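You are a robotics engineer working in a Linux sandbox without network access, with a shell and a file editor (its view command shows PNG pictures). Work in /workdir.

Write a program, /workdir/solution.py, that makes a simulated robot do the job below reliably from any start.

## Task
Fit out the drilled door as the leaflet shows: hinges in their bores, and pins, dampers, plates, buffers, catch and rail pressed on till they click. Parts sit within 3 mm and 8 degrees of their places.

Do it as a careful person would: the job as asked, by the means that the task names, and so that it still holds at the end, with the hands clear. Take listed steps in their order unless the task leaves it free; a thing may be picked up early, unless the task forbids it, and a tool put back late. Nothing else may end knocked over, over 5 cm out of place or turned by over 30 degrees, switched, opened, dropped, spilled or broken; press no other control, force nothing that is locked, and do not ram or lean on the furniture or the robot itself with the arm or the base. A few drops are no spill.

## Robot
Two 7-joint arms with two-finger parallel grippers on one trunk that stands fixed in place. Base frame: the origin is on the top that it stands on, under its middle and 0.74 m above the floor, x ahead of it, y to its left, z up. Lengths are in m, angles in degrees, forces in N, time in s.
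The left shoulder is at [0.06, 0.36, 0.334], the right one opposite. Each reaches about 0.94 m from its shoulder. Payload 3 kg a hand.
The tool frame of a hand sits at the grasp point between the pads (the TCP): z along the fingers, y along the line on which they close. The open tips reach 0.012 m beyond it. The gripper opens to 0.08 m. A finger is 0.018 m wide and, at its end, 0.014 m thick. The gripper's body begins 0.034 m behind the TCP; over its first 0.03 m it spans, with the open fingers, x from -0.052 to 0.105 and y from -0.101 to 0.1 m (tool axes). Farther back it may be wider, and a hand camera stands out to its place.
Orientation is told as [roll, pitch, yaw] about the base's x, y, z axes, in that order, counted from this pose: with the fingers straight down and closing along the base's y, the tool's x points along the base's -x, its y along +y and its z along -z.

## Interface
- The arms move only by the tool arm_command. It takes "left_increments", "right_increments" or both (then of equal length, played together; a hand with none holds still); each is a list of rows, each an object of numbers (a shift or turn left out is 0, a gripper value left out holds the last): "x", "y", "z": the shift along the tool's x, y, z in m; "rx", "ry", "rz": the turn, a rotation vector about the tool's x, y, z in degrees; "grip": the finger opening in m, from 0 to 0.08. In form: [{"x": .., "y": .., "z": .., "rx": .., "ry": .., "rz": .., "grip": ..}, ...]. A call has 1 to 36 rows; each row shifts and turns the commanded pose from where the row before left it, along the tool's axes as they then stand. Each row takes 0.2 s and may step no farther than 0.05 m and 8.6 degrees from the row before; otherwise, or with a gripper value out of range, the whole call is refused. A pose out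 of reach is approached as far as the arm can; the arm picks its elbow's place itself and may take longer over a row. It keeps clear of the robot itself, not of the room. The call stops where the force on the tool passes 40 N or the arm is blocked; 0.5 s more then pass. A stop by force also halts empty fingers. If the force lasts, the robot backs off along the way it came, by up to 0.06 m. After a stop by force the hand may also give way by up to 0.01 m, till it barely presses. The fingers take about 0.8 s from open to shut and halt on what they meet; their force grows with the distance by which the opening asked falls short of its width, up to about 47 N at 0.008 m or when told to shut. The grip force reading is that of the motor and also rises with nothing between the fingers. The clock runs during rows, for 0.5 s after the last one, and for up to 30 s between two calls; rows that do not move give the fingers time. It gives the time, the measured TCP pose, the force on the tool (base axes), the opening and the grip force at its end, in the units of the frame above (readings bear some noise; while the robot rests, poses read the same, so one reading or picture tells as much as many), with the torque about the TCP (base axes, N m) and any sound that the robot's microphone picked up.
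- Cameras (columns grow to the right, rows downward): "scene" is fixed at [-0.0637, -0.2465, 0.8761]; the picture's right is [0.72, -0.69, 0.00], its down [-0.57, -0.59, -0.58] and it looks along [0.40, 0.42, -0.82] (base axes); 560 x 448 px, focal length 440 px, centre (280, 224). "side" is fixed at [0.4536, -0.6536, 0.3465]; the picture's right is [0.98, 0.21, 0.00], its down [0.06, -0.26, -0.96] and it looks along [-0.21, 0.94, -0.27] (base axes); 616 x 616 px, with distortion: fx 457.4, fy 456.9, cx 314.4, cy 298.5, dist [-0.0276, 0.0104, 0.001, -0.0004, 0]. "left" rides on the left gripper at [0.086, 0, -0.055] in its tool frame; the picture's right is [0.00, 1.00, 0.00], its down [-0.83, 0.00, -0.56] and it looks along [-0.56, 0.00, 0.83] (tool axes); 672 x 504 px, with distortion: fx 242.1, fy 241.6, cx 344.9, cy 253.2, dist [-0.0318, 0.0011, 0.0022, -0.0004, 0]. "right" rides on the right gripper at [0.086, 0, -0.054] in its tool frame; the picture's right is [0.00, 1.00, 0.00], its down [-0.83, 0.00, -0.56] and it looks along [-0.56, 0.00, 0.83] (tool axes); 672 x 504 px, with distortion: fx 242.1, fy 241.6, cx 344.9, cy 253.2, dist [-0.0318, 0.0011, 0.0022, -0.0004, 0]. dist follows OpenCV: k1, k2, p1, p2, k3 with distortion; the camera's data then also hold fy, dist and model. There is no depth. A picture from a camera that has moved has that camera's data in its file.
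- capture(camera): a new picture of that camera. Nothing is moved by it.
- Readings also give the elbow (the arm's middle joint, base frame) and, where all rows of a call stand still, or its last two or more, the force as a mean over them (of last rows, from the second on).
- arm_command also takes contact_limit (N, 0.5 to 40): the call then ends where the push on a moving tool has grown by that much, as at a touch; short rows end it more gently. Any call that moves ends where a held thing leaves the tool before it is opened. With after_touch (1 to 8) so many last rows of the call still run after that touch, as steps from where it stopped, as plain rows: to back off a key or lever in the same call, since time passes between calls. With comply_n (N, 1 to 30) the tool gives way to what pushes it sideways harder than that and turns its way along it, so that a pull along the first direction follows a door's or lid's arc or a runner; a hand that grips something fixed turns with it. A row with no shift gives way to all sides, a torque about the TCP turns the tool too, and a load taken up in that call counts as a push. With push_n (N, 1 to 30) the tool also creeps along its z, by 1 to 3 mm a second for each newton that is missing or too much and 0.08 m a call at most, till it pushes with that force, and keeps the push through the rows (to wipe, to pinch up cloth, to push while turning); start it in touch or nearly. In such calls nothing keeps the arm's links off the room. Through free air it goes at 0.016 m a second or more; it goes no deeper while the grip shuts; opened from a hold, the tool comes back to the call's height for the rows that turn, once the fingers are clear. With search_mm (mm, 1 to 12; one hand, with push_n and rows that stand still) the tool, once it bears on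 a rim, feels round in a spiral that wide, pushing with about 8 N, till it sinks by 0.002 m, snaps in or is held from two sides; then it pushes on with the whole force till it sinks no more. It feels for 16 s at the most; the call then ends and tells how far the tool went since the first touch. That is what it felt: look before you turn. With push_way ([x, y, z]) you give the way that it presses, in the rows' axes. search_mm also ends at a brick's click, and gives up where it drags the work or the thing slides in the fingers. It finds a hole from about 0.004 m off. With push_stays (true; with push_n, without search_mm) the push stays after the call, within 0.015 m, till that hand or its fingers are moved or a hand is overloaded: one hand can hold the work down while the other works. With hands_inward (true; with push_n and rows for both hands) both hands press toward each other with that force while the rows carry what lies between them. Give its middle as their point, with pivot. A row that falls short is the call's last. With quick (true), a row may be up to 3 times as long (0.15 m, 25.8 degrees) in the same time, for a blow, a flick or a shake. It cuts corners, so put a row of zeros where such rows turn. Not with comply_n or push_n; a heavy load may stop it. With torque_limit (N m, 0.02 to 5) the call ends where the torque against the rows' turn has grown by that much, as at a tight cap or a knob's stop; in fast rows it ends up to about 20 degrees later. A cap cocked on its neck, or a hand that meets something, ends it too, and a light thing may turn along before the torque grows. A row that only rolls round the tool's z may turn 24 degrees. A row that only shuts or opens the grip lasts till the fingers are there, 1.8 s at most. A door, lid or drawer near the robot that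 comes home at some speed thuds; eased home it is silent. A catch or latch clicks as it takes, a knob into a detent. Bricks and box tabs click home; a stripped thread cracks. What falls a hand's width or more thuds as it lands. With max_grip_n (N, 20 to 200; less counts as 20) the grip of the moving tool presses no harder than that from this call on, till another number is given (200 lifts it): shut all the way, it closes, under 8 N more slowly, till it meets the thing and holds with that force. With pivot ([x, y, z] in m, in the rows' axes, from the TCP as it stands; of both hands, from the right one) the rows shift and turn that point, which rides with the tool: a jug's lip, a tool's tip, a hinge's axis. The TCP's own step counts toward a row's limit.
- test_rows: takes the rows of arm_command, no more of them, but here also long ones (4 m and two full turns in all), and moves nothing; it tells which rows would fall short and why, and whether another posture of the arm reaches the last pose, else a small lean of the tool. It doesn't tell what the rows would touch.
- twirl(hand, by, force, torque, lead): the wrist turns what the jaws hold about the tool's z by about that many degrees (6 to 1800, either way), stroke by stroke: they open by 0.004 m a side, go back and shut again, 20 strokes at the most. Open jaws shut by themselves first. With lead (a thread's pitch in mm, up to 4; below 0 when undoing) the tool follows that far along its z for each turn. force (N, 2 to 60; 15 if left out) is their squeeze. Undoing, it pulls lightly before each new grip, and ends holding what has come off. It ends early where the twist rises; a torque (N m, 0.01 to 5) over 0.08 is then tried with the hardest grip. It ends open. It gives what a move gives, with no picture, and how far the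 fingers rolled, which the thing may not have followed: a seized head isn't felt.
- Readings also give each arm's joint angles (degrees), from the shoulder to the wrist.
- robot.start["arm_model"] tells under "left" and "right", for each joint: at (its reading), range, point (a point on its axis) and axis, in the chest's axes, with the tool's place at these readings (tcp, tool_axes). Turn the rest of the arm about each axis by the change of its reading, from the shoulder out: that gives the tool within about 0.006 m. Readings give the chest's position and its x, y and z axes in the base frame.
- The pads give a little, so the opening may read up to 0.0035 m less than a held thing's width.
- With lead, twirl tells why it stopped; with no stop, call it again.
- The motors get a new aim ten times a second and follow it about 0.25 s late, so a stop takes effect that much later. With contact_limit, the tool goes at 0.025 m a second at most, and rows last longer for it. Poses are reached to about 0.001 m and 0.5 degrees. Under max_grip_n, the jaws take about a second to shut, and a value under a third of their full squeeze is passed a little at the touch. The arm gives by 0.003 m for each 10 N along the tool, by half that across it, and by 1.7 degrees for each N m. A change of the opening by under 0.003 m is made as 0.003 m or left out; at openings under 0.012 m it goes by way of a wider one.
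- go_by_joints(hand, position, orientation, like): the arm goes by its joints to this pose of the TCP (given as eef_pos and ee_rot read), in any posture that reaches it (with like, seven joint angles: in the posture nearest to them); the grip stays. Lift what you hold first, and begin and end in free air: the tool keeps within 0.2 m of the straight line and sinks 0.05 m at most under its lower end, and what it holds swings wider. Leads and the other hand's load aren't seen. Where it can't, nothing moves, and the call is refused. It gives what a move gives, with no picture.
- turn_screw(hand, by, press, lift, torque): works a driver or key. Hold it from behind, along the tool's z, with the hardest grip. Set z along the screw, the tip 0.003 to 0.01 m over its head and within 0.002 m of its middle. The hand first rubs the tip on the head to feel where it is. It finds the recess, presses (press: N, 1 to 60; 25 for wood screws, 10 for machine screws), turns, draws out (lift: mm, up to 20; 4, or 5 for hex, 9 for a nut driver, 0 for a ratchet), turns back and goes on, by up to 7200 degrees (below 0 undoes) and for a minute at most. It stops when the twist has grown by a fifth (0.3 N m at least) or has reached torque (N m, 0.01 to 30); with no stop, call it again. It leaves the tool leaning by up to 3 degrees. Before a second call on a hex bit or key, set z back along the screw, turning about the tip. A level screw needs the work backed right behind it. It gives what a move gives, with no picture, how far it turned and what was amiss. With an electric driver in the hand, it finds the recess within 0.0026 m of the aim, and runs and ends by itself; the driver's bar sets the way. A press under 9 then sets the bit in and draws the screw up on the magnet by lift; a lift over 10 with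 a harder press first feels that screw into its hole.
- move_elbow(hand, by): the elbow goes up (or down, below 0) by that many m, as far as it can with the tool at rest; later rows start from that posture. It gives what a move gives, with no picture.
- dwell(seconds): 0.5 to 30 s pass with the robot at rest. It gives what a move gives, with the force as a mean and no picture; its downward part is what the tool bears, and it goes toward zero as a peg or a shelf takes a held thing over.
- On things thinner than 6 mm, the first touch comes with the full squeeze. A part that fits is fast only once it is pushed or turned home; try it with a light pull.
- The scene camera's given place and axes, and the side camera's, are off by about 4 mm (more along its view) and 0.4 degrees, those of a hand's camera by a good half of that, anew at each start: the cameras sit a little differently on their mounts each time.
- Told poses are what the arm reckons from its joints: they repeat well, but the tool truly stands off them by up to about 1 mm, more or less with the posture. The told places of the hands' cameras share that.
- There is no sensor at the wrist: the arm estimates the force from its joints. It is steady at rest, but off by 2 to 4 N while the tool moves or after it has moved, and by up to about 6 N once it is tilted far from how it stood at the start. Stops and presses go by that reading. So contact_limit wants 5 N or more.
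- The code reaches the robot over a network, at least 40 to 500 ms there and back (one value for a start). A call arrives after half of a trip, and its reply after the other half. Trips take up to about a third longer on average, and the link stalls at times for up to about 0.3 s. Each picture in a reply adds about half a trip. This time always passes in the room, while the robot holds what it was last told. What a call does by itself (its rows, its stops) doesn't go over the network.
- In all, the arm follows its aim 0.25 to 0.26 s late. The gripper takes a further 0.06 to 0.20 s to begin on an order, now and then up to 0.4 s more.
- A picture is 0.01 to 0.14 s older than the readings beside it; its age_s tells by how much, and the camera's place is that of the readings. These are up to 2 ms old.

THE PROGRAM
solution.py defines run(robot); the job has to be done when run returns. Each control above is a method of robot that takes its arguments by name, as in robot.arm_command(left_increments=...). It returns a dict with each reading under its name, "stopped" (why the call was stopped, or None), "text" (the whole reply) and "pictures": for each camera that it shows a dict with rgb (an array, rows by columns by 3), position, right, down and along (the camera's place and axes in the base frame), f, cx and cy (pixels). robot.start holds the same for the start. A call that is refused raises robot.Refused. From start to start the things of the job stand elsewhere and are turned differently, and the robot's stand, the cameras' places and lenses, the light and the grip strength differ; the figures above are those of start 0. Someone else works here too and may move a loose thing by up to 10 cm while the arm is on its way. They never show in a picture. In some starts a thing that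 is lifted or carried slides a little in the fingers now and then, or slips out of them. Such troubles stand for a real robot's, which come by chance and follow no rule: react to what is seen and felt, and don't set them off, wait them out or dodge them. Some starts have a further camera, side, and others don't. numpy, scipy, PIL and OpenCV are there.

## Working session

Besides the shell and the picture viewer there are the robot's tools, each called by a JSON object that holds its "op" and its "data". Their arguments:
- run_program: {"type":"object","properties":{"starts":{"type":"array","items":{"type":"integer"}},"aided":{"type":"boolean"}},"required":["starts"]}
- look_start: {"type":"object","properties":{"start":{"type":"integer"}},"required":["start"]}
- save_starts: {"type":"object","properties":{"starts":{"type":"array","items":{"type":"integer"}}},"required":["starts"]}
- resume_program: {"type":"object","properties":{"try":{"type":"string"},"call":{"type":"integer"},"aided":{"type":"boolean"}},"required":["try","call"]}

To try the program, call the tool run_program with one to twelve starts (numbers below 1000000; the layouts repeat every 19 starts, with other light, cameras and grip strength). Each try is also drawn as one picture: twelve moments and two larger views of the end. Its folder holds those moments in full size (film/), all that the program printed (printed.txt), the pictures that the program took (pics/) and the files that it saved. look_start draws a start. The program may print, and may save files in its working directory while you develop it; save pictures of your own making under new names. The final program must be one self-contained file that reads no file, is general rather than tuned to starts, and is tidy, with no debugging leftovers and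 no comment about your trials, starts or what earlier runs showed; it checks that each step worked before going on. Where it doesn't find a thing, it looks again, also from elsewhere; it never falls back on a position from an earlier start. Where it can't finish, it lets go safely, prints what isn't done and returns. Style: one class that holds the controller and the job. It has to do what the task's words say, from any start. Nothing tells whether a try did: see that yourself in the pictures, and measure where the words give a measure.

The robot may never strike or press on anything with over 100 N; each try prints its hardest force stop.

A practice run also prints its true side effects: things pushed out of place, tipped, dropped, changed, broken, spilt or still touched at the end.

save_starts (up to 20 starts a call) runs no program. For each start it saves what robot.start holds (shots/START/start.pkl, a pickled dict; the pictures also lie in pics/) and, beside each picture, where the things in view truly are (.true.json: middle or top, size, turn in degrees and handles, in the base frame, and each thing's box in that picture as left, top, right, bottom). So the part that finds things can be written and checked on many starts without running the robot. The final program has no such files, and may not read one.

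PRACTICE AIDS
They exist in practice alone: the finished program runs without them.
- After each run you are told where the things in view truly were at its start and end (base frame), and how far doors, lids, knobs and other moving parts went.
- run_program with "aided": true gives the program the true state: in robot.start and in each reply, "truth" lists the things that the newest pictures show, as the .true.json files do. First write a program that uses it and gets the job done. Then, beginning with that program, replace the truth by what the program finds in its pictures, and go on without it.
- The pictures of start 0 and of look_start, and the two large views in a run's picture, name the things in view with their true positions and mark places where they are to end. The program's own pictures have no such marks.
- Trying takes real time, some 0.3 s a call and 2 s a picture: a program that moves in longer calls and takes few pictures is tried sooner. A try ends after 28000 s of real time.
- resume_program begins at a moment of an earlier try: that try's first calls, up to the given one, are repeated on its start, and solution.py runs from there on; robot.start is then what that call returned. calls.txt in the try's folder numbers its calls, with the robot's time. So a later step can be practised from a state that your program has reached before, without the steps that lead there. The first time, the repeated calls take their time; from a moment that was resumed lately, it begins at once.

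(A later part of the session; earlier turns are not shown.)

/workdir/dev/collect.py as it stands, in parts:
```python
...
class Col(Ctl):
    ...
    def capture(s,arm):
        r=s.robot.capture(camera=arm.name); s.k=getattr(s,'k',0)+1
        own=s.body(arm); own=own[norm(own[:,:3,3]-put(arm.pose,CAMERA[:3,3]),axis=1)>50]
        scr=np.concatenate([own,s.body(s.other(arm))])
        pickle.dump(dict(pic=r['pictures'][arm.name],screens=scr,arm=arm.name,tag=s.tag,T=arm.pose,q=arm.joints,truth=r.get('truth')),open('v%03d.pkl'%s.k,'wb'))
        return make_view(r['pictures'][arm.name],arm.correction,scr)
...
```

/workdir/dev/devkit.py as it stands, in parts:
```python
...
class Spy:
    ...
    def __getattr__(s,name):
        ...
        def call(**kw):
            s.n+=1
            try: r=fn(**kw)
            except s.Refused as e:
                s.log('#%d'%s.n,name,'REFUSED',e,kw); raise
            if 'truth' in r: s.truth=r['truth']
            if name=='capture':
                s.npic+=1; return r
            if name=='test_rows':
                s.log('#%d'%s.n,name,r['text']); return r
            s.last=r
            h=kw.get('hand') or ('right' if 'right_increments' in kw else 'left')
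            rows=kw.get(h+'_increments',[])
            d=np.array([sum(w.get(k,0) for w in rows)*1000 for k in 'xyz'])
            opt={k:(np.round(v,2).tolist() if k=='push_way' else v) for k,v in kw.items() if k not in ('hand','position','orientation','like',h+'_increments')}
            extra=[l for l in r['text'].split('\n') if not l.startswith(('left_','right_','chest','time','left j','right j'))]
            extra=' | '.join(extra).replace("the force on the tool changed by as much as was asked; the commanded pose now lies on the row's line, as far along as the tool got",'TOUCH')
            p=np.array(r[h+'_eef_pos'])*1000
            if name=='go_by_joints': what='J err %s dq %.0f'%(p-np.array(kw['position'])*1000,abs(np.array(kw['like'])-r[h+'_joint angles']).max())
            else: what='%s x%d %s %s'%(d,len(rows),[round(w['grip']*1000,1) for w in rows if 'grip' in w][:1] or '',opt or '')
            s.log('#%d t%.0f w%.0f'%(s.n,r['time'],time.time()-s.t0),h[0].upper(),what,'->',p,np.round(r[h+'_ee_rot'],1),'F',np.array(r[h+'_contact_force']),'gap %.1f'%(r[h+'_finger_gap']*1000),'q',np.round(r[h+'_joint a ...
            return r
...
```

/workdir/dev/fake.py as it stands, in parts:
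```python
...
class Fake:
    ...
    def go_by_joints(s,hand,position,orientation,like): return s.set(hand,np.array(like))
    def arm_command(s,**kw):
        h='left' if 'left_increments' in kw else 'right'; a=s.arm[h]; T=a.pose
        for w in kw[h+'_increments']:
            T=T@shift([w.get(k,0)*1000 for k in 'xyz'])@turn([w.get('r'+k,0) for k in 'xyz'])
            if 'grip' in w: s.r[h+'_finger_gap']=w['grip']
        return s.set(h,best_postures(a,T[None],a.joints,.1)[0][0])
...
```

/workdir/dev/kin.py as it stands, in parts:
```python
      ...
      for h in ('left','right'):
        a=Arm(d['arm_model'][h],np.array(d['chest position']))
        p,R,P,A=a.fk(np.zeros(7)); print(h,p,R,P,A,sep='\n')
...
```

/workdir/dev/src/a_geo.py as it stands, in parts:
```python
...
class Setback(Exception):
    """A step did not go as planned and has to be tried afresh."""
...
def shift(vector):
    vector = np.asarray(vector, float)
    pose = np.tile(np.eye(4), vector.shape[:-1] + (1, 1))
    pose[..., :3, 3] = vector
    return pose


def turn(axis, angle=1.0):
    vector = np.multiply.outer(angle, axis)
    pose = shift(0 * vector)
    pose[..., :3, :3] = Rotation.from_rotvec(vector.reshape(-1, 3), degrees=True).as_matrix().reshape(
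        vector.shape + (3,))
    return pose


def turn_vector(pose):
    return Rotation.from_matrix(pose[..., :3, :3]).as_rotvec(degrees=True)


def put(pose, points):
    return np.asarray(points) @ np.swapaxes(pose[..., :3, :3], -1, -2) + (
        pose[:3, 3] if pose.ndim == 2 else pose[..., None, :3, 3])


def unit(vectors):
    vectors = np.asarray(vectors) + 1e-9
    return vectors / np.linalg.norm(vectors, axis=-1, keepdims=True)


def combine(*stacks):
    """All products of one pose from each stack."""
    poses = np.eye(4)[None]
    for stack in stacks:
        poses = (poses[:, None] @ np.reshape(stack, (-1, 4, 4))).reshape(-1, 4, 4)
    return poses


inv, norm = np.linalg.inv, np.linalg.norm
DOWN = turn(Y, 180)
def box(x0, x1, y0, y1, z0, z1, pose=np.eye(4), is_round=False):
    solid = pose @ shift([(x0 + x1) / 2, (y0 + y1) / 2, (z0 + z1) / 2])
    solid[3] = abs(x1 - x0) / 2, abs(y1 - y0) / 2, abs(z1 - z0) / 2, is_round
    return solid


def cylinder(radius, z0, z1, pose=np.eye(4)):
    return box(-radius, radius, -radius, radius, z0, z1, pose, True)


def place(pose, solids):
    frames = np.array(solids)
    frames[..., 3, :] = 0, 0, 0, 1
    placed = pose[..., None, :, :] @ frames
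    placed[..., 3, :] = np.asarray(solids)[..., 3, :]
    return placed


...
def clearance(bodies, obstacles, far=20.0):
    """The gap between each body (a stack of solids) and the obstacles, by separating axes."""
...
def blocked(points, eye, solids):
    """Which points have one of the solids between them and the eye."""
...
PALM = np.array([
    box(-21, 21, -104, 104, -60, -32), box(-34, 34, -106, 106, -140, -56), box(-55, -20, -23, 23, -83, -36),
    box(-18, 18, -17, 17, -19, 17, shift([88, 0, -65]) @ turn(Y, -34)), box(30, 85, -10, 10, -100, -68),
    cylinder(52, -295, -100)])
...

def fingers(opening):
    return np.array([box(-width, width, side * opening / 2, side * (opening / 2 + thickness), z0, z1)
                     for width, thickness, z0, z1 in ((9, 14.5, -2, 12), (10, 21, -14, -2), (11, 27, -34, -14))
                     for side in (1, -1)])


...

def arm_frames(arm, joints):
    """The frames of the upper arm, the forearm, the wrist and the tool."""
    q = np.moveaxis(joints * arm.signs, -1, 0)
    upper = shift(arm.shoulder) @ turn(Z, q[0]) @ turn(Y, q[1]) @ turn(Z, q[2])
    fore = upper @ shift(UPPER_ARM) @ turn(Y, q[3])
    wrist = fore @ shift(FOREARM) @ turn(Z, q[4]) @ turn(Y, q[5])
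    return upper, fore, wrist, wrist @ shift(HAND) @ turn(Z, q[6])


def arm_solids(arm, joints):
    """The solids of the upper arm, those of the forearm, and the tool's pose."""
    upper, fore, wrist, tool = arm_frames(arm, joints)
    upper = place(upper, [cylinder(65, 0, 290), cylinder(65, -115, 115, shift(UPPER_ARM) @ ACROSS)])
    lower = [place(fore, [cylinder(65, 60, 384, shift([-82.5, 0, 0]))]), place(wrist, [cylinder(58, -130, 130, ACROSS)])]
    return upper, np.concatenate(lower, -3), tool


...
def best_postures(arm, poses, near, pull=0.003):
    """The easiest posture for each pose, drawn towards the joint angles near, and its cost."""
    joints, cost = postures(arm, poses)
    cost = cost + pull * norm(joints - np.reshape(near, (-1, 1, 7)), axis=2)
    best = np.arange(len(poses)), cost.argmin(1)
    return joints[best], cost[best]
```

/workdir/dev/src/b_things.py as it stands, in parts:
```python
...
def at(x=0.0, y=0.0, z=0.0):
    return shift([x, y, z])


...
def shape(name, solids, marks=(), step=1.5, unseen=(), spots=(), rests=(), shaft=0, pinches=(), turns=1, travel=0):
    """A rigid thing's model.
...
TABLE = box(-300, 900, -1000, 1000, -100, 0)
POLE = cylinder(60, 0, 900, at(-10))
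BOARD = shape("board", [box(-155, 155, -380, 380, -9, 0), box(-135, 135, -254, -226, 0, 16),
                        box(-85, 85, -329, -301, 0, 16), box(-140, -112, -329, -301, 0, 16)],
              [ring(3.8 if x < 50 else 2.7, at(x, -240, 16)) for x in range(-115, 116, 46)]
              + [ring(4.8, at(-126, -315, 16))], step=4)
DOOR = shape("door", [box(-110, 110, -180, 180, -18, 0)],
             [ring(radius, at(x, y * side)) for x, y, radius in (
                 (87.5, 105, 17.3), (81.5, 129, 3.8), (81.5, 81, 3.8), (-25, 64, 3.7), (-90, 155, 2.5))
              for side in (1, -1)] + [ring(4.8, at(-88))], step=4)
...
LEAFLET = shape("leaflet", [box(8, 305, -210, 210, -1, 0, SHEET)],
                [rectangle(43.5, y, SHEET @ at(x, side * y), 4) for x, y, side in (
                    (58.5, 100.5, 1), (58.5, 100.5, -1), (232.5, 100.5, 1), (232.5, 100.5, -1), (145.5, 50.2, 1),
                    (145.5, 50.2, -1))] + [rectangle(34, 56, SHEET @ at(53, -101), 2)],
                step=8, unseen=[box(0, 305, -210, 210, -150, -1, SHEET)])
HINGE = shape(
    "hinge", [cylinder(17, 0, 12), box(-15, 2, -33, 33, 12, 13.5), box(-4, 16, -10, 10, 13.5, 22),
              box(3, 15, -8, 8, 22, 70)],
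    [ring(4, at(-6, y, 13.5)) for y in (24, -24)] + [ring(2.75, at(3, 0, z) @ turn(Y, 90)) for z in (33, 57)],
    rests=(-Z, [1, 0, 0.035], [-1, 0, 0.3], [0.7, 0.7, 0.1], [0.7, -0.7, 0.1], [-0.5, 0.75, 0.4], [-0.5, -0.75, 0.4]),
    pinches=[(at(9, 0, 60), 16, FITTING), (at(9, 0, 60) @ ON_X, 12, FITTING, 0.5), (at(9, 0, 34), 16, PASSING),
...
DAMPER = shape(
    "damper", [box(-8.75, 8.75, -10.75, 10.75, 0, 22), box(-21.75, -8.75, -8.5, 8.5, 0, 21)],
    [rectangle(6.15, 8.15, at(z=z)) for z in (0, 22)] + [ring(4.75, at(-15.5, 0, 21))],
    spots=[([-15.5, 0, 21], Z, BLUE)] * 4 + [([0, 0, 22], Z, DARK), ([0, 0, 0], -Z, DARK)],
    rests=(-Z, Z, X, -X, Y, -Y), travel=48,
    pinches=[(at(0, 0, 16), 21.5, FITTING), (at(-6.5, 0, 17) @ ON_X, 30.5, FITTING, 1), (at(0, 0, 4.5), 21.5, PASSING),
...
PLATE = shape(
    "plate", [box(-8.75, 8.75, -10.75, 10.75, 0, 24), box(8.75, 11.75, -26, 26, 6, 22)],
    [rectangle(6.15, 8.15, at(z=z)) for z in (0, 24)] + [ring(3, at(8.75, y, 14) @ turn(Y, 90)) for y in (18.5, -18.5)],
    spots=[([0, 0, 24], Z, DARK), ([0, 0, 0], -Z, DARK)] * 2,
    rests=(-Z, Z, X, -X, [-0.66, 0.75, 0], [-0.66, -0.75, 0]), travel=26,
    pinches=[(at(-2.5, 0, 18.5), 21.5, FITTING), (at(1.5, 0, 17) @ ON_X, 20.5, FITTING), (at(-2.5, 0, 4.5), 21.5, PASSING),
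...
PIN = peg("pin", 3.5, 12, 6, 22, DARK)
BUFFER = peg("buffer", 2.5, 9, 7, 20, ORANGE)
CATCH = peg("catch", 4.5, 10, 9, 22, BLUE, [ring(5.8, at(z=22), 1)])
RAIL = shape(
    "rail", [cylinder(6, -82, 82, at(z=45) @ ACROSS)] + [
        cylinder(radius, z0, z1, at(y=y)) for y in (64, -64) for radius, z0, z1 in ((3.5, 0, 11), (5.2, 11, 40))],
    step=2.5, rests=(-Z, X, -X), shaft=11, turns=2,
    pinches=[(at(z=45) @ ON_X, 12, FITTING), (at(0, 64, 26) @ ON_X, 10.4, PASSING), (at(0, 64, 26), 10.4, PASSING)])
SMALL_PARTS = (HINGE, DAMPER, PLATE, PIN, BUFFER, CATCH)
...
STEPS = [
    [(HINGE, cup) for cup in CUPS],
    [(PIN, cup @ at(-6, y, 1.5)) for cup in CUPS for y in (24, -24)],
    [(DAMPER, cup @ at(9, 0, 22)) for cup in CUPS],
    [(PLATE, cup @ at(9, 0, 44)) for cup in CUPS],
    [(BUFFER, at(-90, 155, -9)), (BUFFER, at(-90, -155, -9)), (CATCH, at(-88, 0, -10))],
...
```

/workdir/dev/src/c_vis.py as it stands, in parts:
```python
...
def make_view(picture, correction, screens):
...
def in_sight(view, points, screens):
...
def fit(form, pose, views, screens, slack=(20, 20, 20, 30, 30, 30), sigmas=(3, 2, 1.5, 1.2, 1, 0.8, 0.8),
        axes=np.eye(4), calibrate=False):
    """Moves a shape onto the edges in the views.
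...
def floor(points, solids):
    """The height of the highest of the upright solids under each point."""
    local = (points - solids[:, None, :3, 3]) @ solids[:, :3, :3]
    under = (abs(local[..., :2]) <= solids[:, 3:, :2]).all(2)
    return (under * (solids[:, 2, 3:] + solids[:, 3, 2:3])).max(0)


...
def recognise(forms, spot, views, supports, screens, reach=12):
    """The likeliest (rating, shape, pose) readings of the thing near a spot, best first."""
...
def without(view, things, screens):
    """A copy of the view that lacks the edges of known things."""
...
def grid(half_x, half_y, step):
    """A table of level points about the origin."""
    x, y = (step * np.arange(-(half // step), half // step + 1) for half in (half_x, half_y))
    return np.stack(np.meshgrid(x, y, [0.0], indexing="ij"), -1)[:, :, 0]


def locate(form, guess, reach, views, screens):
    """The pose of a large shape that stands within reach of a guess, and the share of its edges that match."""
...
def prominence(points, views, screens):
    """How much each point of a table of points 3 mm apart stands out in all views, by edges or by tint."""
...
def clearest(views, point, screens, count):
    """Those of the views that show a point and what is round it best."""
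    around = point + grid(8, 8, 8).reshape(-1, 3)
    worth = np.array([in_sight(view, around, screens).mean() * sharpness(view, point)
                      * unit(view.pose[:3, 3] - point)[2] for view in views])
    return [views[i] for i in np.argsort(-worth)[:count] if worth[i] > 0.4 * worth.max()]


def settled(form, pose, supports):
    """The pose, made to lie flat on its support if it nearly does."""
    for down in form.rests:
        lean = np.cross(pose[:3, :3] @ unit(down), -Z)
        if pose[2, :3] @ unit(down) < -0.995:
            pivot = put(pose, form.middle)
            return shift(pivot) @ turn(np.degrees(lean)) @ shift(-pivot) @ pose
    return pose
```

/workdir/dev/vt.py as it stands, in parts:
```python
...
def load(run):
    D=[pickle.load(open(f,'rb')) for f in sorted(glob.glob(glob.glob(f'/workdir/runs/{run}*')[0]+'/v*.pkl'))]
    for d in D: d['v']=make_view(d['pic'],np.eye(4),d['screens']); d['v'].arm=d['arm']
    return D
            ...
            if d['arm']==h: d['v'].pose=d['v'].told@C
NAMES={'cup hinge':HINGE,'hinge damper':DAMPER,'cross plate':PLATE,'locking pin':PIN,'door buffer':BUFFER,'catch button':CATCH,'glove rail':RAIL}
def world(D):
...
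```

```bash
cd /workdir/dev/src; python - <<'E'
s=open('a_geo.py').read()
a=s.index('def fingers(opening)'); b=s.index('def arm_frames')
s=s[:a].rstrip()+'''
FINGERS = np.array([box(-width, width, 0, side * thickness, z0, z1) for side in (1, -1)
                    for width, thickness, z0, z1 in ((9, 14.5, -2, 12), (10, 21, -14, -2), (11, 27, -34, -14))])


def fingers(opening):
    solids = np.tile(FINGERS, np.shape(opening) + (1, 1, 1))
    solids[..., 1, 3] += np.multiply.outer(opening, np.sign(FINGERS[:, 1, 3])) / 2
    return solids


def hand_solids(opening):
    return np.concatenate([fingers(opening), PALM])


'''+s[b:]
open('a_geo.py','w').write(s)
E
cat > d_ctl.py <<'E'
from c_vis import *

# ---------------------------------------------------------------- the controller and the job

CAMERA = at(86, 0, -55) @ turn(Y, -34) @ turn(Z, 90)
STAND_OFF, HOVER = 35, 14


def ceiling(height):
    """The space under a height, for the arms to keep out of while it is not known what stands there."""
    return box(0, 900, -1000, 1000, 0, height)


def tilt(poses):
    """How far the tools point away from straight down."""
    return np.degrees(np.arccos(np.clip(-poses[..., 2, 2], -1, 1)))


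def crowding(gap, least, scale):
    """The cost of coming this close to something."""
    return np.where(gap > least, 3 * np.exp((least - np.maximum(gap, least)) / scale), np.inf)


def centre(thing):
    return put(thing.pose, thing.shape.middle)


class DoorFitter:
    def __init__(self, robot):
        self.robot = robot
        self.random = np.random.default_rng(0)
        self.arms, self.fixed = [], [TABLE, POLE]
        for name, model in robot.start["arm_model"].items():
            sign = np.sign(model["axis"][0][2])
            shoulder = 1000 * np.add(robot.start["chest position"], model["point"][1])
            self.arms.append(Record(name=name, signs=np.array([sign, 1] * 3 + [sign]), limits=np.array(model["range"]),
                                    shoulder=shoulder, side=np.sign(shoulder[1]), correction=np.eye(4), load=None))
            foot = shift(shoulder * [1, 1, 0])
            self.fixed += [cylinder(65, 0, 400, foot), cylinder(78, 0, 140, foot), box(-160, 0, -95, 95, 0, 140, foot)]
        self.unknown = ceiling(290)
        self.board = self.door = self.leaflet = None
        self.parts = []
        self.steps = [[Record(shape=form, pose=pose, part=None, tries=0) for form, pose in step] for step in STEPS]
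        self.clicks = 0
        self.note(robot.start)

    # ------------------------------------------------------------ what is where

    def things(self, *but):
        return [thing for thing in (self.board, self.door, self.leaflet, *self.parts)
                if thing and not any(thing is one for one in but)]

    def scenery(self, *but):
        return np.concatenate([self.fixed] + [place(thing.pose, thing.shape.solids) for thing in self.things(*but)])

    def supports(self):
        return np.concatenate([[TABLE]] + [place(thing.pose, thing.shape.solids) for thing in (self.board, self.door)])

    def other(self, arm):
        return self.arms[arm is self.arms[0]]

    def body(self, arm):
        upper, lower, _ = arm_solids(arm, arm.joints)
        return np.concatenate([upper, lower, place(arm.pose, hand_solids(arm.opening))])

    def add_part(self, form, pose, score):
        self.parts.append(Record(shape=form, pose=pose, rating=score, seat=None, seen_by=None, tries=0))
        self.log("found", form.name, centre(self.parts[-1]), score)
        return self.parts[-1]

    def forget(self, part):
        self.parts = [one for one in self.parts if one is not part]
        if part.seat:
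            part.seat.part = None

    def note(self, reply):
        for arm in self.arms:
            roll, pitch, yaw = reply[arm.name + "_ee_rot"]
            pose = (shift(1000 * np.array(reply[arm.name + "_eef_pos"]))
                    @ turn(Z, yaw) @ turn(Y, pitch) @ turn(X, roll) @ DOWN)
            if arm.load:
                arm.load.pose = pose @ inv(arm.pose) @ arm.load.pose
            arm.pose = pose
            arm.joints = np.array(reply[arm.name + "_joint angles"])
            arm.opening = 1000 * reply[arm.name + "_finger_gap"]
            arm.force = np.array(reply[arm.name + "_contact_force"])
        self.clicks += sum(row.count("snap") + row.count("click") for row in reply["text"].splitlines()
                           if row.startswith("heard"))
        return reply

    # ------------------------------------------------------------ moving

    def command(self, arm, rows, **options):
        return self.note(self.robot.arm_command(**{arm.name + "_increments": rows}, **options))

    def glide(self, arm, goal, step=15, **options):
        """Moves the tool in a straight line; tells whether the move ran to its end."""
        change = inv(arm.pose) @ goal
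        spin = turn_vector(change)
        count = int(max(norm(change[:3, 3]) / step, norm(spin) / 6)) + 1
        rows = [dict(zip(("x", "y", "z", "rx", "ry", "rz"),
                         np.r_[put(turn(spin, -i / count), change[:3, 3]) / 1000 / count, spin / count].tolist()))
                for i in range(count)]
        return not self.command(arm, rows, **options)["stopped"]

    def steer(self, arm, goal):
        """Brings the tool precisely to a pose close by, through free air."""
        for _ in range(3):
            self.glide(arm, goal)
            if norm((arm.pose - goal)[:2, 3]) < 0.35:
                return
        if norm((arm.pose - goal)[:3, 3]) > 2:
            raise Setback("the hand does not get where it should")

    def lift(self, arm, height):
        self.glide(arm, at(z=height) @ arm.pose)

    def grip(self, arm, opening):
        self.command(arm, [{"grip": min(opening, 80) / 1000}])

    def room(self, arm, joints):
        """The clearance of the arm, with what it holds, at each of these joint angles."""
        upper, lower, tool = arm_solids(arm, joints)
        carried = hand_solids(arm.opening)
        if arm.load:
            carried = np.concatenate([carried, place(inv(arm.pose) @ arm.load.pose, arm.load.shape.solids)])
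        partner = self.body(self.other(arm))
        return np.minimum(clearance(upper, partner), clearance(
            np.concatenate([lower, place(tool, carried)], 1),
            np.concatenate([self.scenery(arm.load), partner, [self.unknown]])))

    def passable(self, arm, start, end):
        count = int(abs(end - start).max() / 1.5) + 4
        room = self.room(arm, np.linspace(start, end, count))
        gone = np.linspace(0, norm(end - start), count)
        return (room > np.minimum(12, np.minimum(room[0] + gone / 2, room[-1] + gone[::-1] / 2) - 1.5)).all()

    def route(self, arm, goal):
        """Joint angles to pass through on a free and low way to the goal, or None."""
        if self.passable(arm, arm.joints, goal):
            return [goal]
        ends = np.array([arm.joints, goal])
        tools = arm_frames(arm, ends)[3]
        raised = combine(shift(np.outer([30, 70, 120, 200], Z)), tools)
        backed = (tools @ shift(np.outer([40, 100], -Z))[:, None]).reshape(-1, 4, 4)
        spots = self.random.uniform([250, -350, 120], [480, 350, 400], (60, 3)) + arm.shoulder * Y / 2
        aloft = shift(spots) @ turn(Z, self.random.uniform(-150, 150, 60)) @ DOWN
        nodes, cost = best_postures(arm, np.concatenate([raised, backed, aloft]), np.tile(ends, (36, 1)), pull=0.05)
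        nodes = nodes[np.isfinite(cost)]
        nodes = np.concatenate([ends, nodes[self.room(arm, nodes) > 10]])
        toll = 15 + arm_frames(arm, nodes)[3][:, 2, 3] / (4 if arm.load else 20)
        queue, reached = [(0, 0, [0])], set()
        while queue:
            _, spent, path = heapq.heappop(queue)
            if path[-1] in reached or len(path) > 1 and not self.passable(arm, *nodes[path[-2:]]):
                continue
            if path[-1] == 1:
                return nodes[path[1:]]
            reached.add(path[-1])
            for i in set(range(len(nodes))) - reached if len(path) < 5 else ():
                total = spent + norm(nodes[i] - nodes[path[-1]]) + toll[i] * (i != 1)
                heapq.heappush(queue, (total + norm(nodes[i] - goal), total, path + [i]))

    def travel(self, arm, goal):
        """Goes to these joint angles round all that is known; tells whether it arrived."""
        route = self.route(arm, goal)
        for joints in () if route is None else route:
            tool = arm_frames(arm, joints)[3]
            angles = Rotation.from_matrix((tool @ DOWN)[:3, :3]).as_euler("xyz", degrees=True)
            try:
                reply = self.note(self.robot.go_by_joints(hand=arm.name, position=(tool[:3, 3] / 1000).tolist(),
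                                                          orientation=angles.tolist(), like=joints.tolist()))
            except self.robot.Refused:
                return False
            if reply["stopped"]:
                return False
        return route is not None

    def go_to(self, arm, pose, like=None):
        joints, cost = best_postures(arm, pose[None], *((arm.joints, 0) if like is None else (like, 0.1)))
        if not (np.isfinite(cost[0]) and self.travel(arm, joints[0])):
            raise Setback("no free way for the %s arm" % arm.name)

    def park(self, arm):
        pose = at(330, 640 * arm.side, 380) @ turn(Z, 45 * arm.side) @ DOWN
        if norm(arm.pose[:3, 3] - pose[:3, 3]) > 20:
            self.go_to(arm, pose)

    # ------------------------------------------------------------ looking

    def capture(self, arm):
        picture = self.robot.capture(camera=arm.name)["pictures"][arm.name]
        own = self.body(arm)
        own = own[norm(own[:, :3, 3] - put(arm.pose, CAMERA[:3, 3]), axis=1) > 50]
        return make_view(picture, arm.correction, np.concatenate([own, self.body(self.other(arm))]))

    def observe(self, arm, points, distance, count, target=None):
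        """Takes pictures that show the points from about that distance and from different sides."""
        screens = np.concatenate([self.scenery(target), self.body(self.other(arm))])
        views, draw, size = [], self.random.uniform, 300
        while len(views) < count and size < 3000:
            tools = turn(Z, draw(-180, 180, size)) @ DOWN @ turn(Y, draw(-25, 45, size)) @ turn(X, draw(-20, 20, size))
            bearing = unit(np.c_[draw(-0.5, 0.5, size), draw(-0.45, 0.1, size), np.ones(size)])
            aim = put(CAMERA, bearing * distance * draw(0.9, 1.1 + size / 3000, (size, 1)))
            tools = shift(self.random.choice(points, size)) @ tools @ shift(-aim)
            tools = tools[clearance(place(tools, hand_solids(arm.opening)), [*screens, self.unknown]) >= 20]
            joints, cost = best_postures(arm, tools, arm.joints, pull=0.008)
            local = put(inv(tools @ CAMERA), points)
            worth = (abs(local[..., 0]) < 1.1 * local[..., 2]) & (abs(local[..., 1] / local[..., 2] + 0.35) < 0.55)
            worth = worth * np.minimum(1, distance / norm(local, axis=2)) ** 2
            eyes = (tools @ CAMERA)[:, None, :3, 3] + 0 * points
            for view in views:
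                alike = (unit(eyes - points) * unit(view.pose[:3, 3] - points)).sum(2)
                near = np.minimum(1, distance / norm(view.pose[:3, 3] - points, axis=1)) ** 2
                worth *= 1 - in_sight(view, points, screens) * near * (0.4 + 0.55 * np.exp(4 * (alike - 1)))
            for i in np.nonzero(np.isfinite(cost))[0]:
                worth[i] *= ~blocked(points, eyes[i], screens)
            cost -= 3 * np.log(worth.mean(1) + 1e-9)
            order = np.argsort(cost)[:40]
            order = order[cost[order] < 40]
            if any(self.travel(arm, joints[i]) for i in order[self.room(arm, joints[order]) > 12][:4]):
                views.append(self.capture(arm))
            else:
                size *= 3
        if not views:
            raise Setback("no place to look from")
        return views

    def close_views(self, arm, part, count):
        """Pictures of a part from near by, without the edges of other things."""
        views = self.observe(arm, centre(part) + grid(6, 6, 6).reshape(-1, 3)[::2] + 3 * Z, 150, count, part)
        part.seen_by = arm
        return [without(view, self.things(part), self.scenery()) for view in views]

    def refit(self, thing, views, slack=(3, 3, 0.3, 0.02, 0.02, 1), sigmas=(4, 3, 2, 1.5, 1, 0.8)):
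        """Corrects a thing's pose by these views; tells whether they show it there."""
        pose, matched, visible = fit(thing.shape, thing.pose, views, self.scenery(thing), slack, sigmas)
        self.log("refit", thing.shape.name, (pose - thing.pose)[:3, 3], turn_vector(pose @ inv(thing.pose)), matched, visible)
        if matched <= 0.3 * visible:
            return False
        for part in self.parts if thing is self.door else ():
            if part.seat:
                part.pose = pose @ inv(thing.pose) @ part.pose
        thing.pose = pose
        return True

    def find_workplace(self):
        """Finds the board, the door and the leaflet from above."""
        for arm in self.arms:
            self.lift(arm, max(0, 350 - arm.pose[2, 3]))
        views = []
        for x, y in ((330, 150), (390, 0), (360, 300)):
            for arm in self.arms:
                self.park(self.other(arm))
                self.go_to(arm, at(x, y * arm.side, 380) @ DOWN)
                views.append(self.capture(arm))
            board = locate(BOARD, at(310, 0, 9), (72, 336), views, ())
            door = locate(DOOR, board[0] @ at(z=18), (48, 48), views, ())
            leaflet = locate(LEAFLET, board[0] @ at(170, 0, -9), (72, 120), views, ())
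            self.log("workplace", [(pose[:3, 3], turn_vector(pose)[2].round(1), round(share, 2)) for pose, share in (board, door, leaflet)])
            if min(board[1], door[1], leaflet[1]) > 0.3:
                self.board, self.door, self.leaflet = (Record(shape=form, pose=found[0]) for form, found in (
                    (BOARD, board), (DOOR, door), (LEAFLET, leaflet)))
                self.unknown = ceiling(95)
                return
        raise Setback("the door is not to be seen")

    def calibrate(self, arm):
        """Learns how the camera sits on the hand, by turning the hand above the door."""
        self.park(self.other(arm))
        poses = combine(self.door.pose, shift(grid(20, 90, 20) + 105 * Z), turn(Z, np.arange(0, 360, 45)), DOWN)
        joints, cost = best_postures(arm, poses, arm.joints, pull=0)
        turns = np.repeat(joints[np.argsort(cost)[:60], None], 4, 1)
        turns[..., 6] = arm.limits[6].mean() + np.array([-130, -45, 45, 130])
        room = self.room(arm, turns.reshape(-1, 7)).reshape(-1, 4)
        views = [self.capture(arm) for joints in turns[(room > 15).sum(1).argmax()]
                 if self.room(arm, joints[None])[0] > 15 and self.travel(arm, joints)]
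        pose, matched, visible = fit(DOOR, self.door.pose, views, self.scenery(self.door), (20, 20, 0.001, 0.2, 0.2, 5),
                                     (6, 5, 4, 3, 2, 1.5, 1, 1, 0.8, 0.8), calibrate=True)
        if len(views) < 3 or matched < 0.4 * visible:
            raise Setback("the %s camera cannot be calibrated" % arm.name)
        arm.correction = inv(views[0].told) @ views[0].pose
        self.door.pose = shift(pose[:3, 3]) @ turn(Z, turn_vector(pose)[2])
        self.log("calibrated", len(views), matched / visible, pose[:3, 3], turn_vector(pose), arm.correction[:3, 3], turn_vector(arm.correction) * 10)

    def survey(self, arm, middle, reach, count):
        """Looks over an area afresh and notes the loose parts in it."""
        self.park(self.other(arm))
        self.unknown = ceiling(90)
        self.grip(arm, 80)
        points = grid(*reach, 3) + middle
        points[..., 2] = floor(points.reshape(-1, 3), self.supports()).reshape(points.shape[:2]) + 7
        open_ground = clearance(place(shift(points), [cylinder(1, 0, 1)]), [*self.fixed[1:], *place(
            self.leaflet.pose, LEAFLET.solids)], 5.0) > 4
        views = self.observe(arm, points[::14, ::14][open_ground[::14, ::14]] + 15 * Z, 250, count)
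        for thing in self.board, self.door, self.leaflet:
            self.refit(thing, views, (3, 3, 0.001, 0.001, 0.001, 1))
        self.parts = [part for part in self.parts
                      if part.seat or (abs(centre(part) - middle)[:2] > np.subtract(reach, 15)).any()]
        self.find_rail(views)
        supports, screens = self.supports(), self.scenery()
        views = [without(view, self.things(), screens) for view in views]
        score = prominence(points, views, screens) * open_ground
        self.log("survey", middle, reach, dump=dict(points=points, score=score))
        while score.max() > 0.3:
            spot, peak = points.reshape(-1, 3)[score.argmax()], score.max()
            score[norm(points - spot, axis=2) < 14] = 0
            if any(clearance(place(part.pose, part.shape.solids), cylinder(6, -10, 30, shift(spot))) < 0
                   for part in self.parts):
                continue
            best = clearest(views, spot, screens, 3)
            for rated, form, pose in recognise(SMALL_PARTS, spot, best, supports, screens)[:1] if best else ():
                self.log("candidate", spot, peak, form.name, rated)
                if rated > 0.5 * form.radius:
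                    self.add_part(form, settled(form, pose), rated)

    def find_rail(self, views):
        if not any(part.shape is RAIL for part in self.parts):
            rail = self.add_part(RAIL, self.board.pose @ at(0, -315, 5) @ turn(Z, 90), 0)
            if not self.refit(rail, views, (3, 1, 1, 0.1, 0.1, 1)):
                self.forget(rail)

    def survey_table(self):
        for arm in self.arms:
            self.survey(arm, put(self.board.pose, [15, 275 * arm.side, 0]), (315, 300), 7)
        self.unknown = ceiling(0)

    def nearer_arm(self, point):
        return min(self.arms, key=lambda arm: abs(norm((point - arm.shoulder)[:2]) - 380))

    def lose(self, part, reason):
        """Looks for a part that is not where it was thought to be."""
        spot = centre(part)
        self.forget(part)
        self.survey(self.nearer_arm(spot), spot, (140, 140), 4)
        self.unknown = ceiling(0)
        raise Setback(reason)

    def inspect(self, part):
        """Makes sure from close by what a loose part is and how it lies."""
        arm = self.nearer_arm(centre(part))
        self.park(self.other(arm))
        if arm.opening < 70:
            self.grip(arm, 80)
        views = self.close_views(arm, part, 3)
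        if part.shape is RAIL:
            if not self.refit(part, views, (2, 2, 1, 2, 2, 2)):
                self.lose(part, "the rail has been moved")
            return
        readings = recognise(SMALL_PARTS, centre(part), views, self.supports(), self.scenery(part))
        part.rating, form, pose = readings[0]
        self.log("inspect", part.shape.name, [(round(r), f.name, round(p[2, 2], 1)) for r, f, p in readings[:4]], put(pose, form.middle))
        if part.rating < form.radius:
            self.lose(part, "the %s has been moved" % part.shape.name)
        part.shape, part.pose = form, settled(form, pose)
E
sed -i 's/def settled(form, pose, supports):/def settled(form, pose):/; s/"""The pose, made to lie flat on its support if it nearly does."""/"""The pose, made to lie flat if it nearly does."""/' c_vis.py
cat > ../dv.py <<'E'
"""dev subclass: logging and recording"""
from devkit import *
from d_ctl import *
import inspect as insp
NAMES={'cup hinge':HINGE,'hinge damper':DAMPER,'cross plate':PLATE,'locking pin':PIN,'door buffer':BUFFER,'catch button':CATCH,'glove rail':RAIL}
SH={f.name:f for f in SMALL_PARTS+(RAIL,BOARD,DOOR,LEAFLET)}
class Dev(DoorFitter):
    k=0; save=True
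    def log(s,*a,dump=None):
        s.robot.log('   ',*[round(float(x),2) if isinstance(x,np.floating) else x for x in a])
        if dump and s.save: pickle.dump(dump,open('d%03d.pkl'%s.k,'wb'))
    def capture(s,arm):
        r=s.robot.capture(camera=arm.name); s.k+=1
        own=s.body(arm); own=own[norm(own[:,:3,3]-put(arm.pose,CAMERA[:3,3]),axis=1)>50]
        scr=np.concatenate([own,s.body(s.other(arm))])
        tag='/'.join(f.function for f in insp.stack(0)[5:0:-1] if f.function not in('run','<listcomp>','observe','<module>'))
        pic=dict(r['pictures'][arm.name])
        if s.save:
            pickle.dump(dict(pic=pic,screens=scr,arm=arm.name,tag=tag,T=arm.pose,q=arm.joints,opening=arm.opening,truth=r.get('truth'),corr=arm.correction,
             things=[(t.shape.name,t.pose) for t in s.things()],load=arm.load and (arm.load.shape.name,arm.load.pose)),open('v%03d.pkl'%s.k,'wb'))
        s.robot.log('    view',s.k,tag)
        return make_view(pic,arm.correction,scr)
    def compare(s,part):
        T=[t for t in s.robot.truth or () if NAMES.get(t['name']) is part.shape]
        if T:
            t=min(T,key=lambda t:norm(np.array(t['centre'])*1000-centre(part)))
            s.log('TRUTH',part.shape.name,np.array(t['centre'])*1000,'yaw',t['yaw'],'tilt',t['tilt'],'mine-true',centre(part)-np.array(t['centre'])*1000,'my tilt %.0f yaw %.0f'%(180-tilt(part.pose),np.degrees(np.arctan2(part.pose[1,0],part.pose[0,0]))-90))
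E
cat > ../col2.py <<'E'
from dv import *
def run(robot):
    c=Dev(Spy(robot)); c.find_workplace()
    for a in c.arms: c.calibrate(a)
    c.survey_table()
    for p in list(c.parts):
        if any(p is q for q in c.parts):
            try: c.inspect(p); c.compare(p)
            except Setback as e: c.log('SETBACK',e)
    for a in c.arms: c.park(a)
E
cat /workdir/solution.py; cd ..; cat > t2.py <<'E'
from dv import *
import glob
D=[pickle.load(open(f,'rb')) for f in sorted(glob.glob('/workdir/runs/008_start0/v*.pkl'))]
views=[make_view(d['pic'],np.eye(4),d['screens']) for d in D if d['tag']=='first']
t=time.time()
board = locate(BOARD, at(310, 0, 9), (72, 336), views, ()); print(time.time()-t)
door = locate(DOOR, board[0] @ at(z=18), (48, 48), views, ())
leaflet = locate(LEAFLET, board[0] @ at(170, 0, -9), (72, 120), views, ())
print([(pose[:3, 3], turn_vector(pose)[2].round(1), round(share, 2)) for pose, share in (board, door, leaflet)],time.time()-t)
E
python t2.py
```

```text
import sys; sys.path.insert(0, '/workdir/dev')
from collect import run
4.290606498718262
[(array([311.2, 196.9,   9. ]), np.float64(-0.2), np.float64(0.55)), (array([288.6, 195.1,  27. ]), np.float64(-0.0), np.float64(0.74)), (array([459.9, 194.5,   0. ]), np.float64(-0.9), np.float64(0.57))] 6.590956449508667
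```

```bash
cd /workdir; printf "import sys; sys.path.insert(0, '/workdir/dev')\nfrom col2 import run\n" > solution.py
```

```text
(no output)
```

{"op": "run_program", "data": {"starts": [11,17,3], "aided": true}}

```text
start 11: the program ran to its end; ended at 588 s after 230 calls; force stops 0; side effects: none; picture: runs/009_start11/film.png
truly, at the start (base frame, m): cup hinge middle [0.39, 0.564, 0.044], turned -12.0 degrees; cup hinge middle [0.325, 0.445, 0.044], turned -90.0 degrees; hinge damper middle [0.325, 0.598, 0.011], turned 173.0 degrees; cross plate middle [0.222, 0.482, 0.021], turned 107.0 degrees; hinge damper middle [0.127, 0.534, 0.011], turned -100.0 degrees; cross plate middle [0.229, 0.573, 0.021], turned 50.0 degrees; locking pin middle [0.195, -0.045, 0.024], turned -90.0 degrees; locking pin middle [0.164, -0.088, 0.015], turned 64.0 degrees; locking pin middle [0.287, -0.045, 0.024], turned -90.0 degrees; locking pin middle [0.271, -0.088, 0.015], turned 65.0 degrees; door buffer middle [0.271, -0.165, 0.016], turned 172.0 degrees; door buffer middle [0.449, -0.075, 0.016], turned 85.0 degrees; catch button middle [0.156, -0.178, 0.02], turned -30.0 degrees; glove rail middle [0.31, -0.12, 0.04], turned 0.0 degrees; door leaflet middle [0.565, 0.195, 0.133], turned -90.0 degrees; green kit board middle [0.31, 0.195, 0.013], turned -90.0 degrees
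truly, at the end (base frame, m): cup hinge middle [0.405, 0.513, 0.017], turned 27.0 degrees; cup hinge middle [0.325, 0.445, 0.044], turned -90.0 degrees; hinge damper middle [0.325, 0.598, 0.011], turned 173.0 degrees; cross plate middle [0.222, 0.482, 0.021], turned 107.0 degrees; hinge damper middle [0.127, 0.534, 0.011], turned -100.0 degrees; cross plate middle [0.229, 0.573, 0.021], turned 50.0 degrees; locking pin middle [0.195, -0.045, 0.024], turned -90.0 degrees; locking pin middle [0.165, -0.088, 0.015], turned 23.0 degrees; locking pin middle [0.287, -0.045, 0.024], turned -90.0 degrees; locking pin middle [0.272, -0.088, 0.015], turned 24.0 degrees; door buffer middle [0.269, -0.167, 0.016], turned -140.0 degrees; door buffer middle [0.449, -0.072, 0.016], turned 92.0 degrees; catch button middle [0.156, -0.178, 0.02], turned -30.0 degrees; glove rail middle [0.31, -0.12, 0.04], turned 0.0 degrees; chopstick middle [0.176, -0.57, 0.002], turned -90.0 degrees; chopstick middle [0.16, -0.57, 0.002], turned -90.0 degrees

start 17: the program ran to its end; ended at 577 s after 211 calls; force stops 1, the hardest at 40 N; side effects: none; picture: runs/009_start17/film.png
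truly, at the start (base frame, m): cup hinge middle [0.52, 0.372, 0.035], turned -180.0 degrees; cup hinge middle [0.347, 0.378, 0.044], turned 91.0 degrees; hinge damper middle [0.298, 0.519, 0.011], turned -164.0 degrees; cross plate middle [0.236, 0.34, 0.021], turned -90.0 degrees; hinge damper middle [0.219, 0.501, 0.011], turned -151.0 degrees; cross plate middle [0.147, 0.486, 0.01], turned 32.0 degrees; locking pin middle [0.345, -0.109, 0.015], turned 117.0 degrees; locking pin middle [0.206, -0.178, 0.015], turned 38.0 degrees; locking pin middle [0.242, -0.18, 0.015], turned 105.0 degrees; locking pin middle [0.131, -0.189, 0.006], turned 32.0 degrees; door buffer middle [0.346, -0.314, 0.007], turned 165.0 degrees; door buffer middle [0.297, -0.318, 0.007], turned 31.0 degrees; catch button middle [0.231, -0.291, 0.011], turned -132.0 degrees; glove rail middle [0.31, -0.22, 0.04], turned 0.0 degrees; door leaflet middle [0.565, 0.095, 0.133], turned -90.0 degrees; green kit board middle [0.31, 0.095, 0.013], turned -90.0 degrees
truly, at the end (base frame, m): cup hinge middle [0.52, 0.372, 0.035], turned -180.0 degrees; cup hinge middle [0.347, 0.378, 0.044], turned 91.0 degrees; hinge damper middle [0.298, 0.519, 0.011], turned -164.0 degrees; cross plate middle [0.236, 0.34, 0.021], turned -90.0 degrees; hinge damper middle [0.219, 0.501, 0.011], turned -151.0 degrees; cross plate middle [0.147, 0.486, 0.01], turned 32.0 degrees; locking pin middle [0.345, -0.109, 0.015], turned 117.0 degrees; locking pin middle [0.206, -0.178, 0.015], turned 38.0 degrees; locking pin middle [0.242, -0.18, 0.015], turned 105.0 degrees; locking pin middle [0.131, -0.189, 0.006], turned 32.0 degrees; door buffer middle [0.346, -0.314, 0.007], turned 165.0 degrees; door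 buffer middle [0.297, -0.318, 0.007], turned 31.0 degrees; catch button middle [0.231, -0.291, 0.011], turned -132.0 degrees; glove rail middle [0.31, -0.22, 0.04], turned 0.0 degrees; chopstick middle [0.176, -0.67, 0.002], turned -90.0 degrees; chopstick middle [0.16, -0.67, 0.002], turned -90.0 degrees

start 3: the program ran to its end; ended at 515 s after 191 calls; force stops 0; side effects: none; picture: runs/009_start3/film.png
truly, at the start (base frame, m): cup hinge middle [0.305, 0.364, 0.035], turned 69.0 degrees; cup hinge middle [0.325, 0.145, 0.044], turned -90.0 degrees; hinge damper middle [0.503, 0.346, 0.011], turned -67.0 degrees; cross plate middle [0.236, 0.14, 0.021], turned -90.0 degrees; hinge damper middle [0.411, 0.218, 0.02], turned 32.0 degrees; cross plate middle [0.221, 0.245, 0.021], turned -166.0 degrees; locking pin middle [0.352, -0.313, 0.015], turned -83.0 degrees; locking pin middle [0.321, -0.378, 0.015], turned -115.0 degrees; locking pin middle [0.207, -0.381, 0.015], turned 157.0 degrees; locking pin middle [0.333, -0.345, 0.024], turned -90.0 degrees; door buffer middle [0.487, -0.368, 0.007], turned -150.0 degrees; door buffer middle [0.289, -0.518, 0.01], turned 19.0 degrees; catch button middle [0.367, -0.494, 0.011], turned 9.0 degrees; glove rail middle [0.31, -0.42, 0.04], turned 0.0 degrees; door leaflet middle [0.581, -0.099, 0.133], turned -91.0 degrees
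truly, at the end (base frame, m): cup hinge middle [0.305, 0.364, 0.035], turned 69.0 degrees; cup hinge middle [0.325, 0.145, 0.044], turned -90.0 degrees; hinge damper middle [0.503, 0.346, 0.011], turned -67.0 degrees; cross plate middle [0.236, 0.14, 0.021], turned -90.0 degrees; hinge damper middle [0.411, 0.218, 0.02], turned 32.0 degrees; cross plate middle [0.221, 0.245, 0.021], turned -166.0 degrees; locking pin middle [0.352, -0.313, 0.015], turned -83.0 degrees; locking pin middle [0.321, -0.378, 0.015], turned -115.0 degrees; locking pin middle [0.207, -0.381, 0.015], turned 157.0 degrees; locking pin middle [0.333, -0.345, 0.024], turned -90.0 degrees; door buffer middle [0.487, -0.368, 0.007], turned -150.0 degrees; door buffer middle [0.289, -0.518, 0.01], turned 19.0 degrees; catch button middle [0.367, -0.494, 0.011], turned 9.0 degrees; glove rail middle [0.31, -0.42, 0.04], turned 0.0 degrees
```

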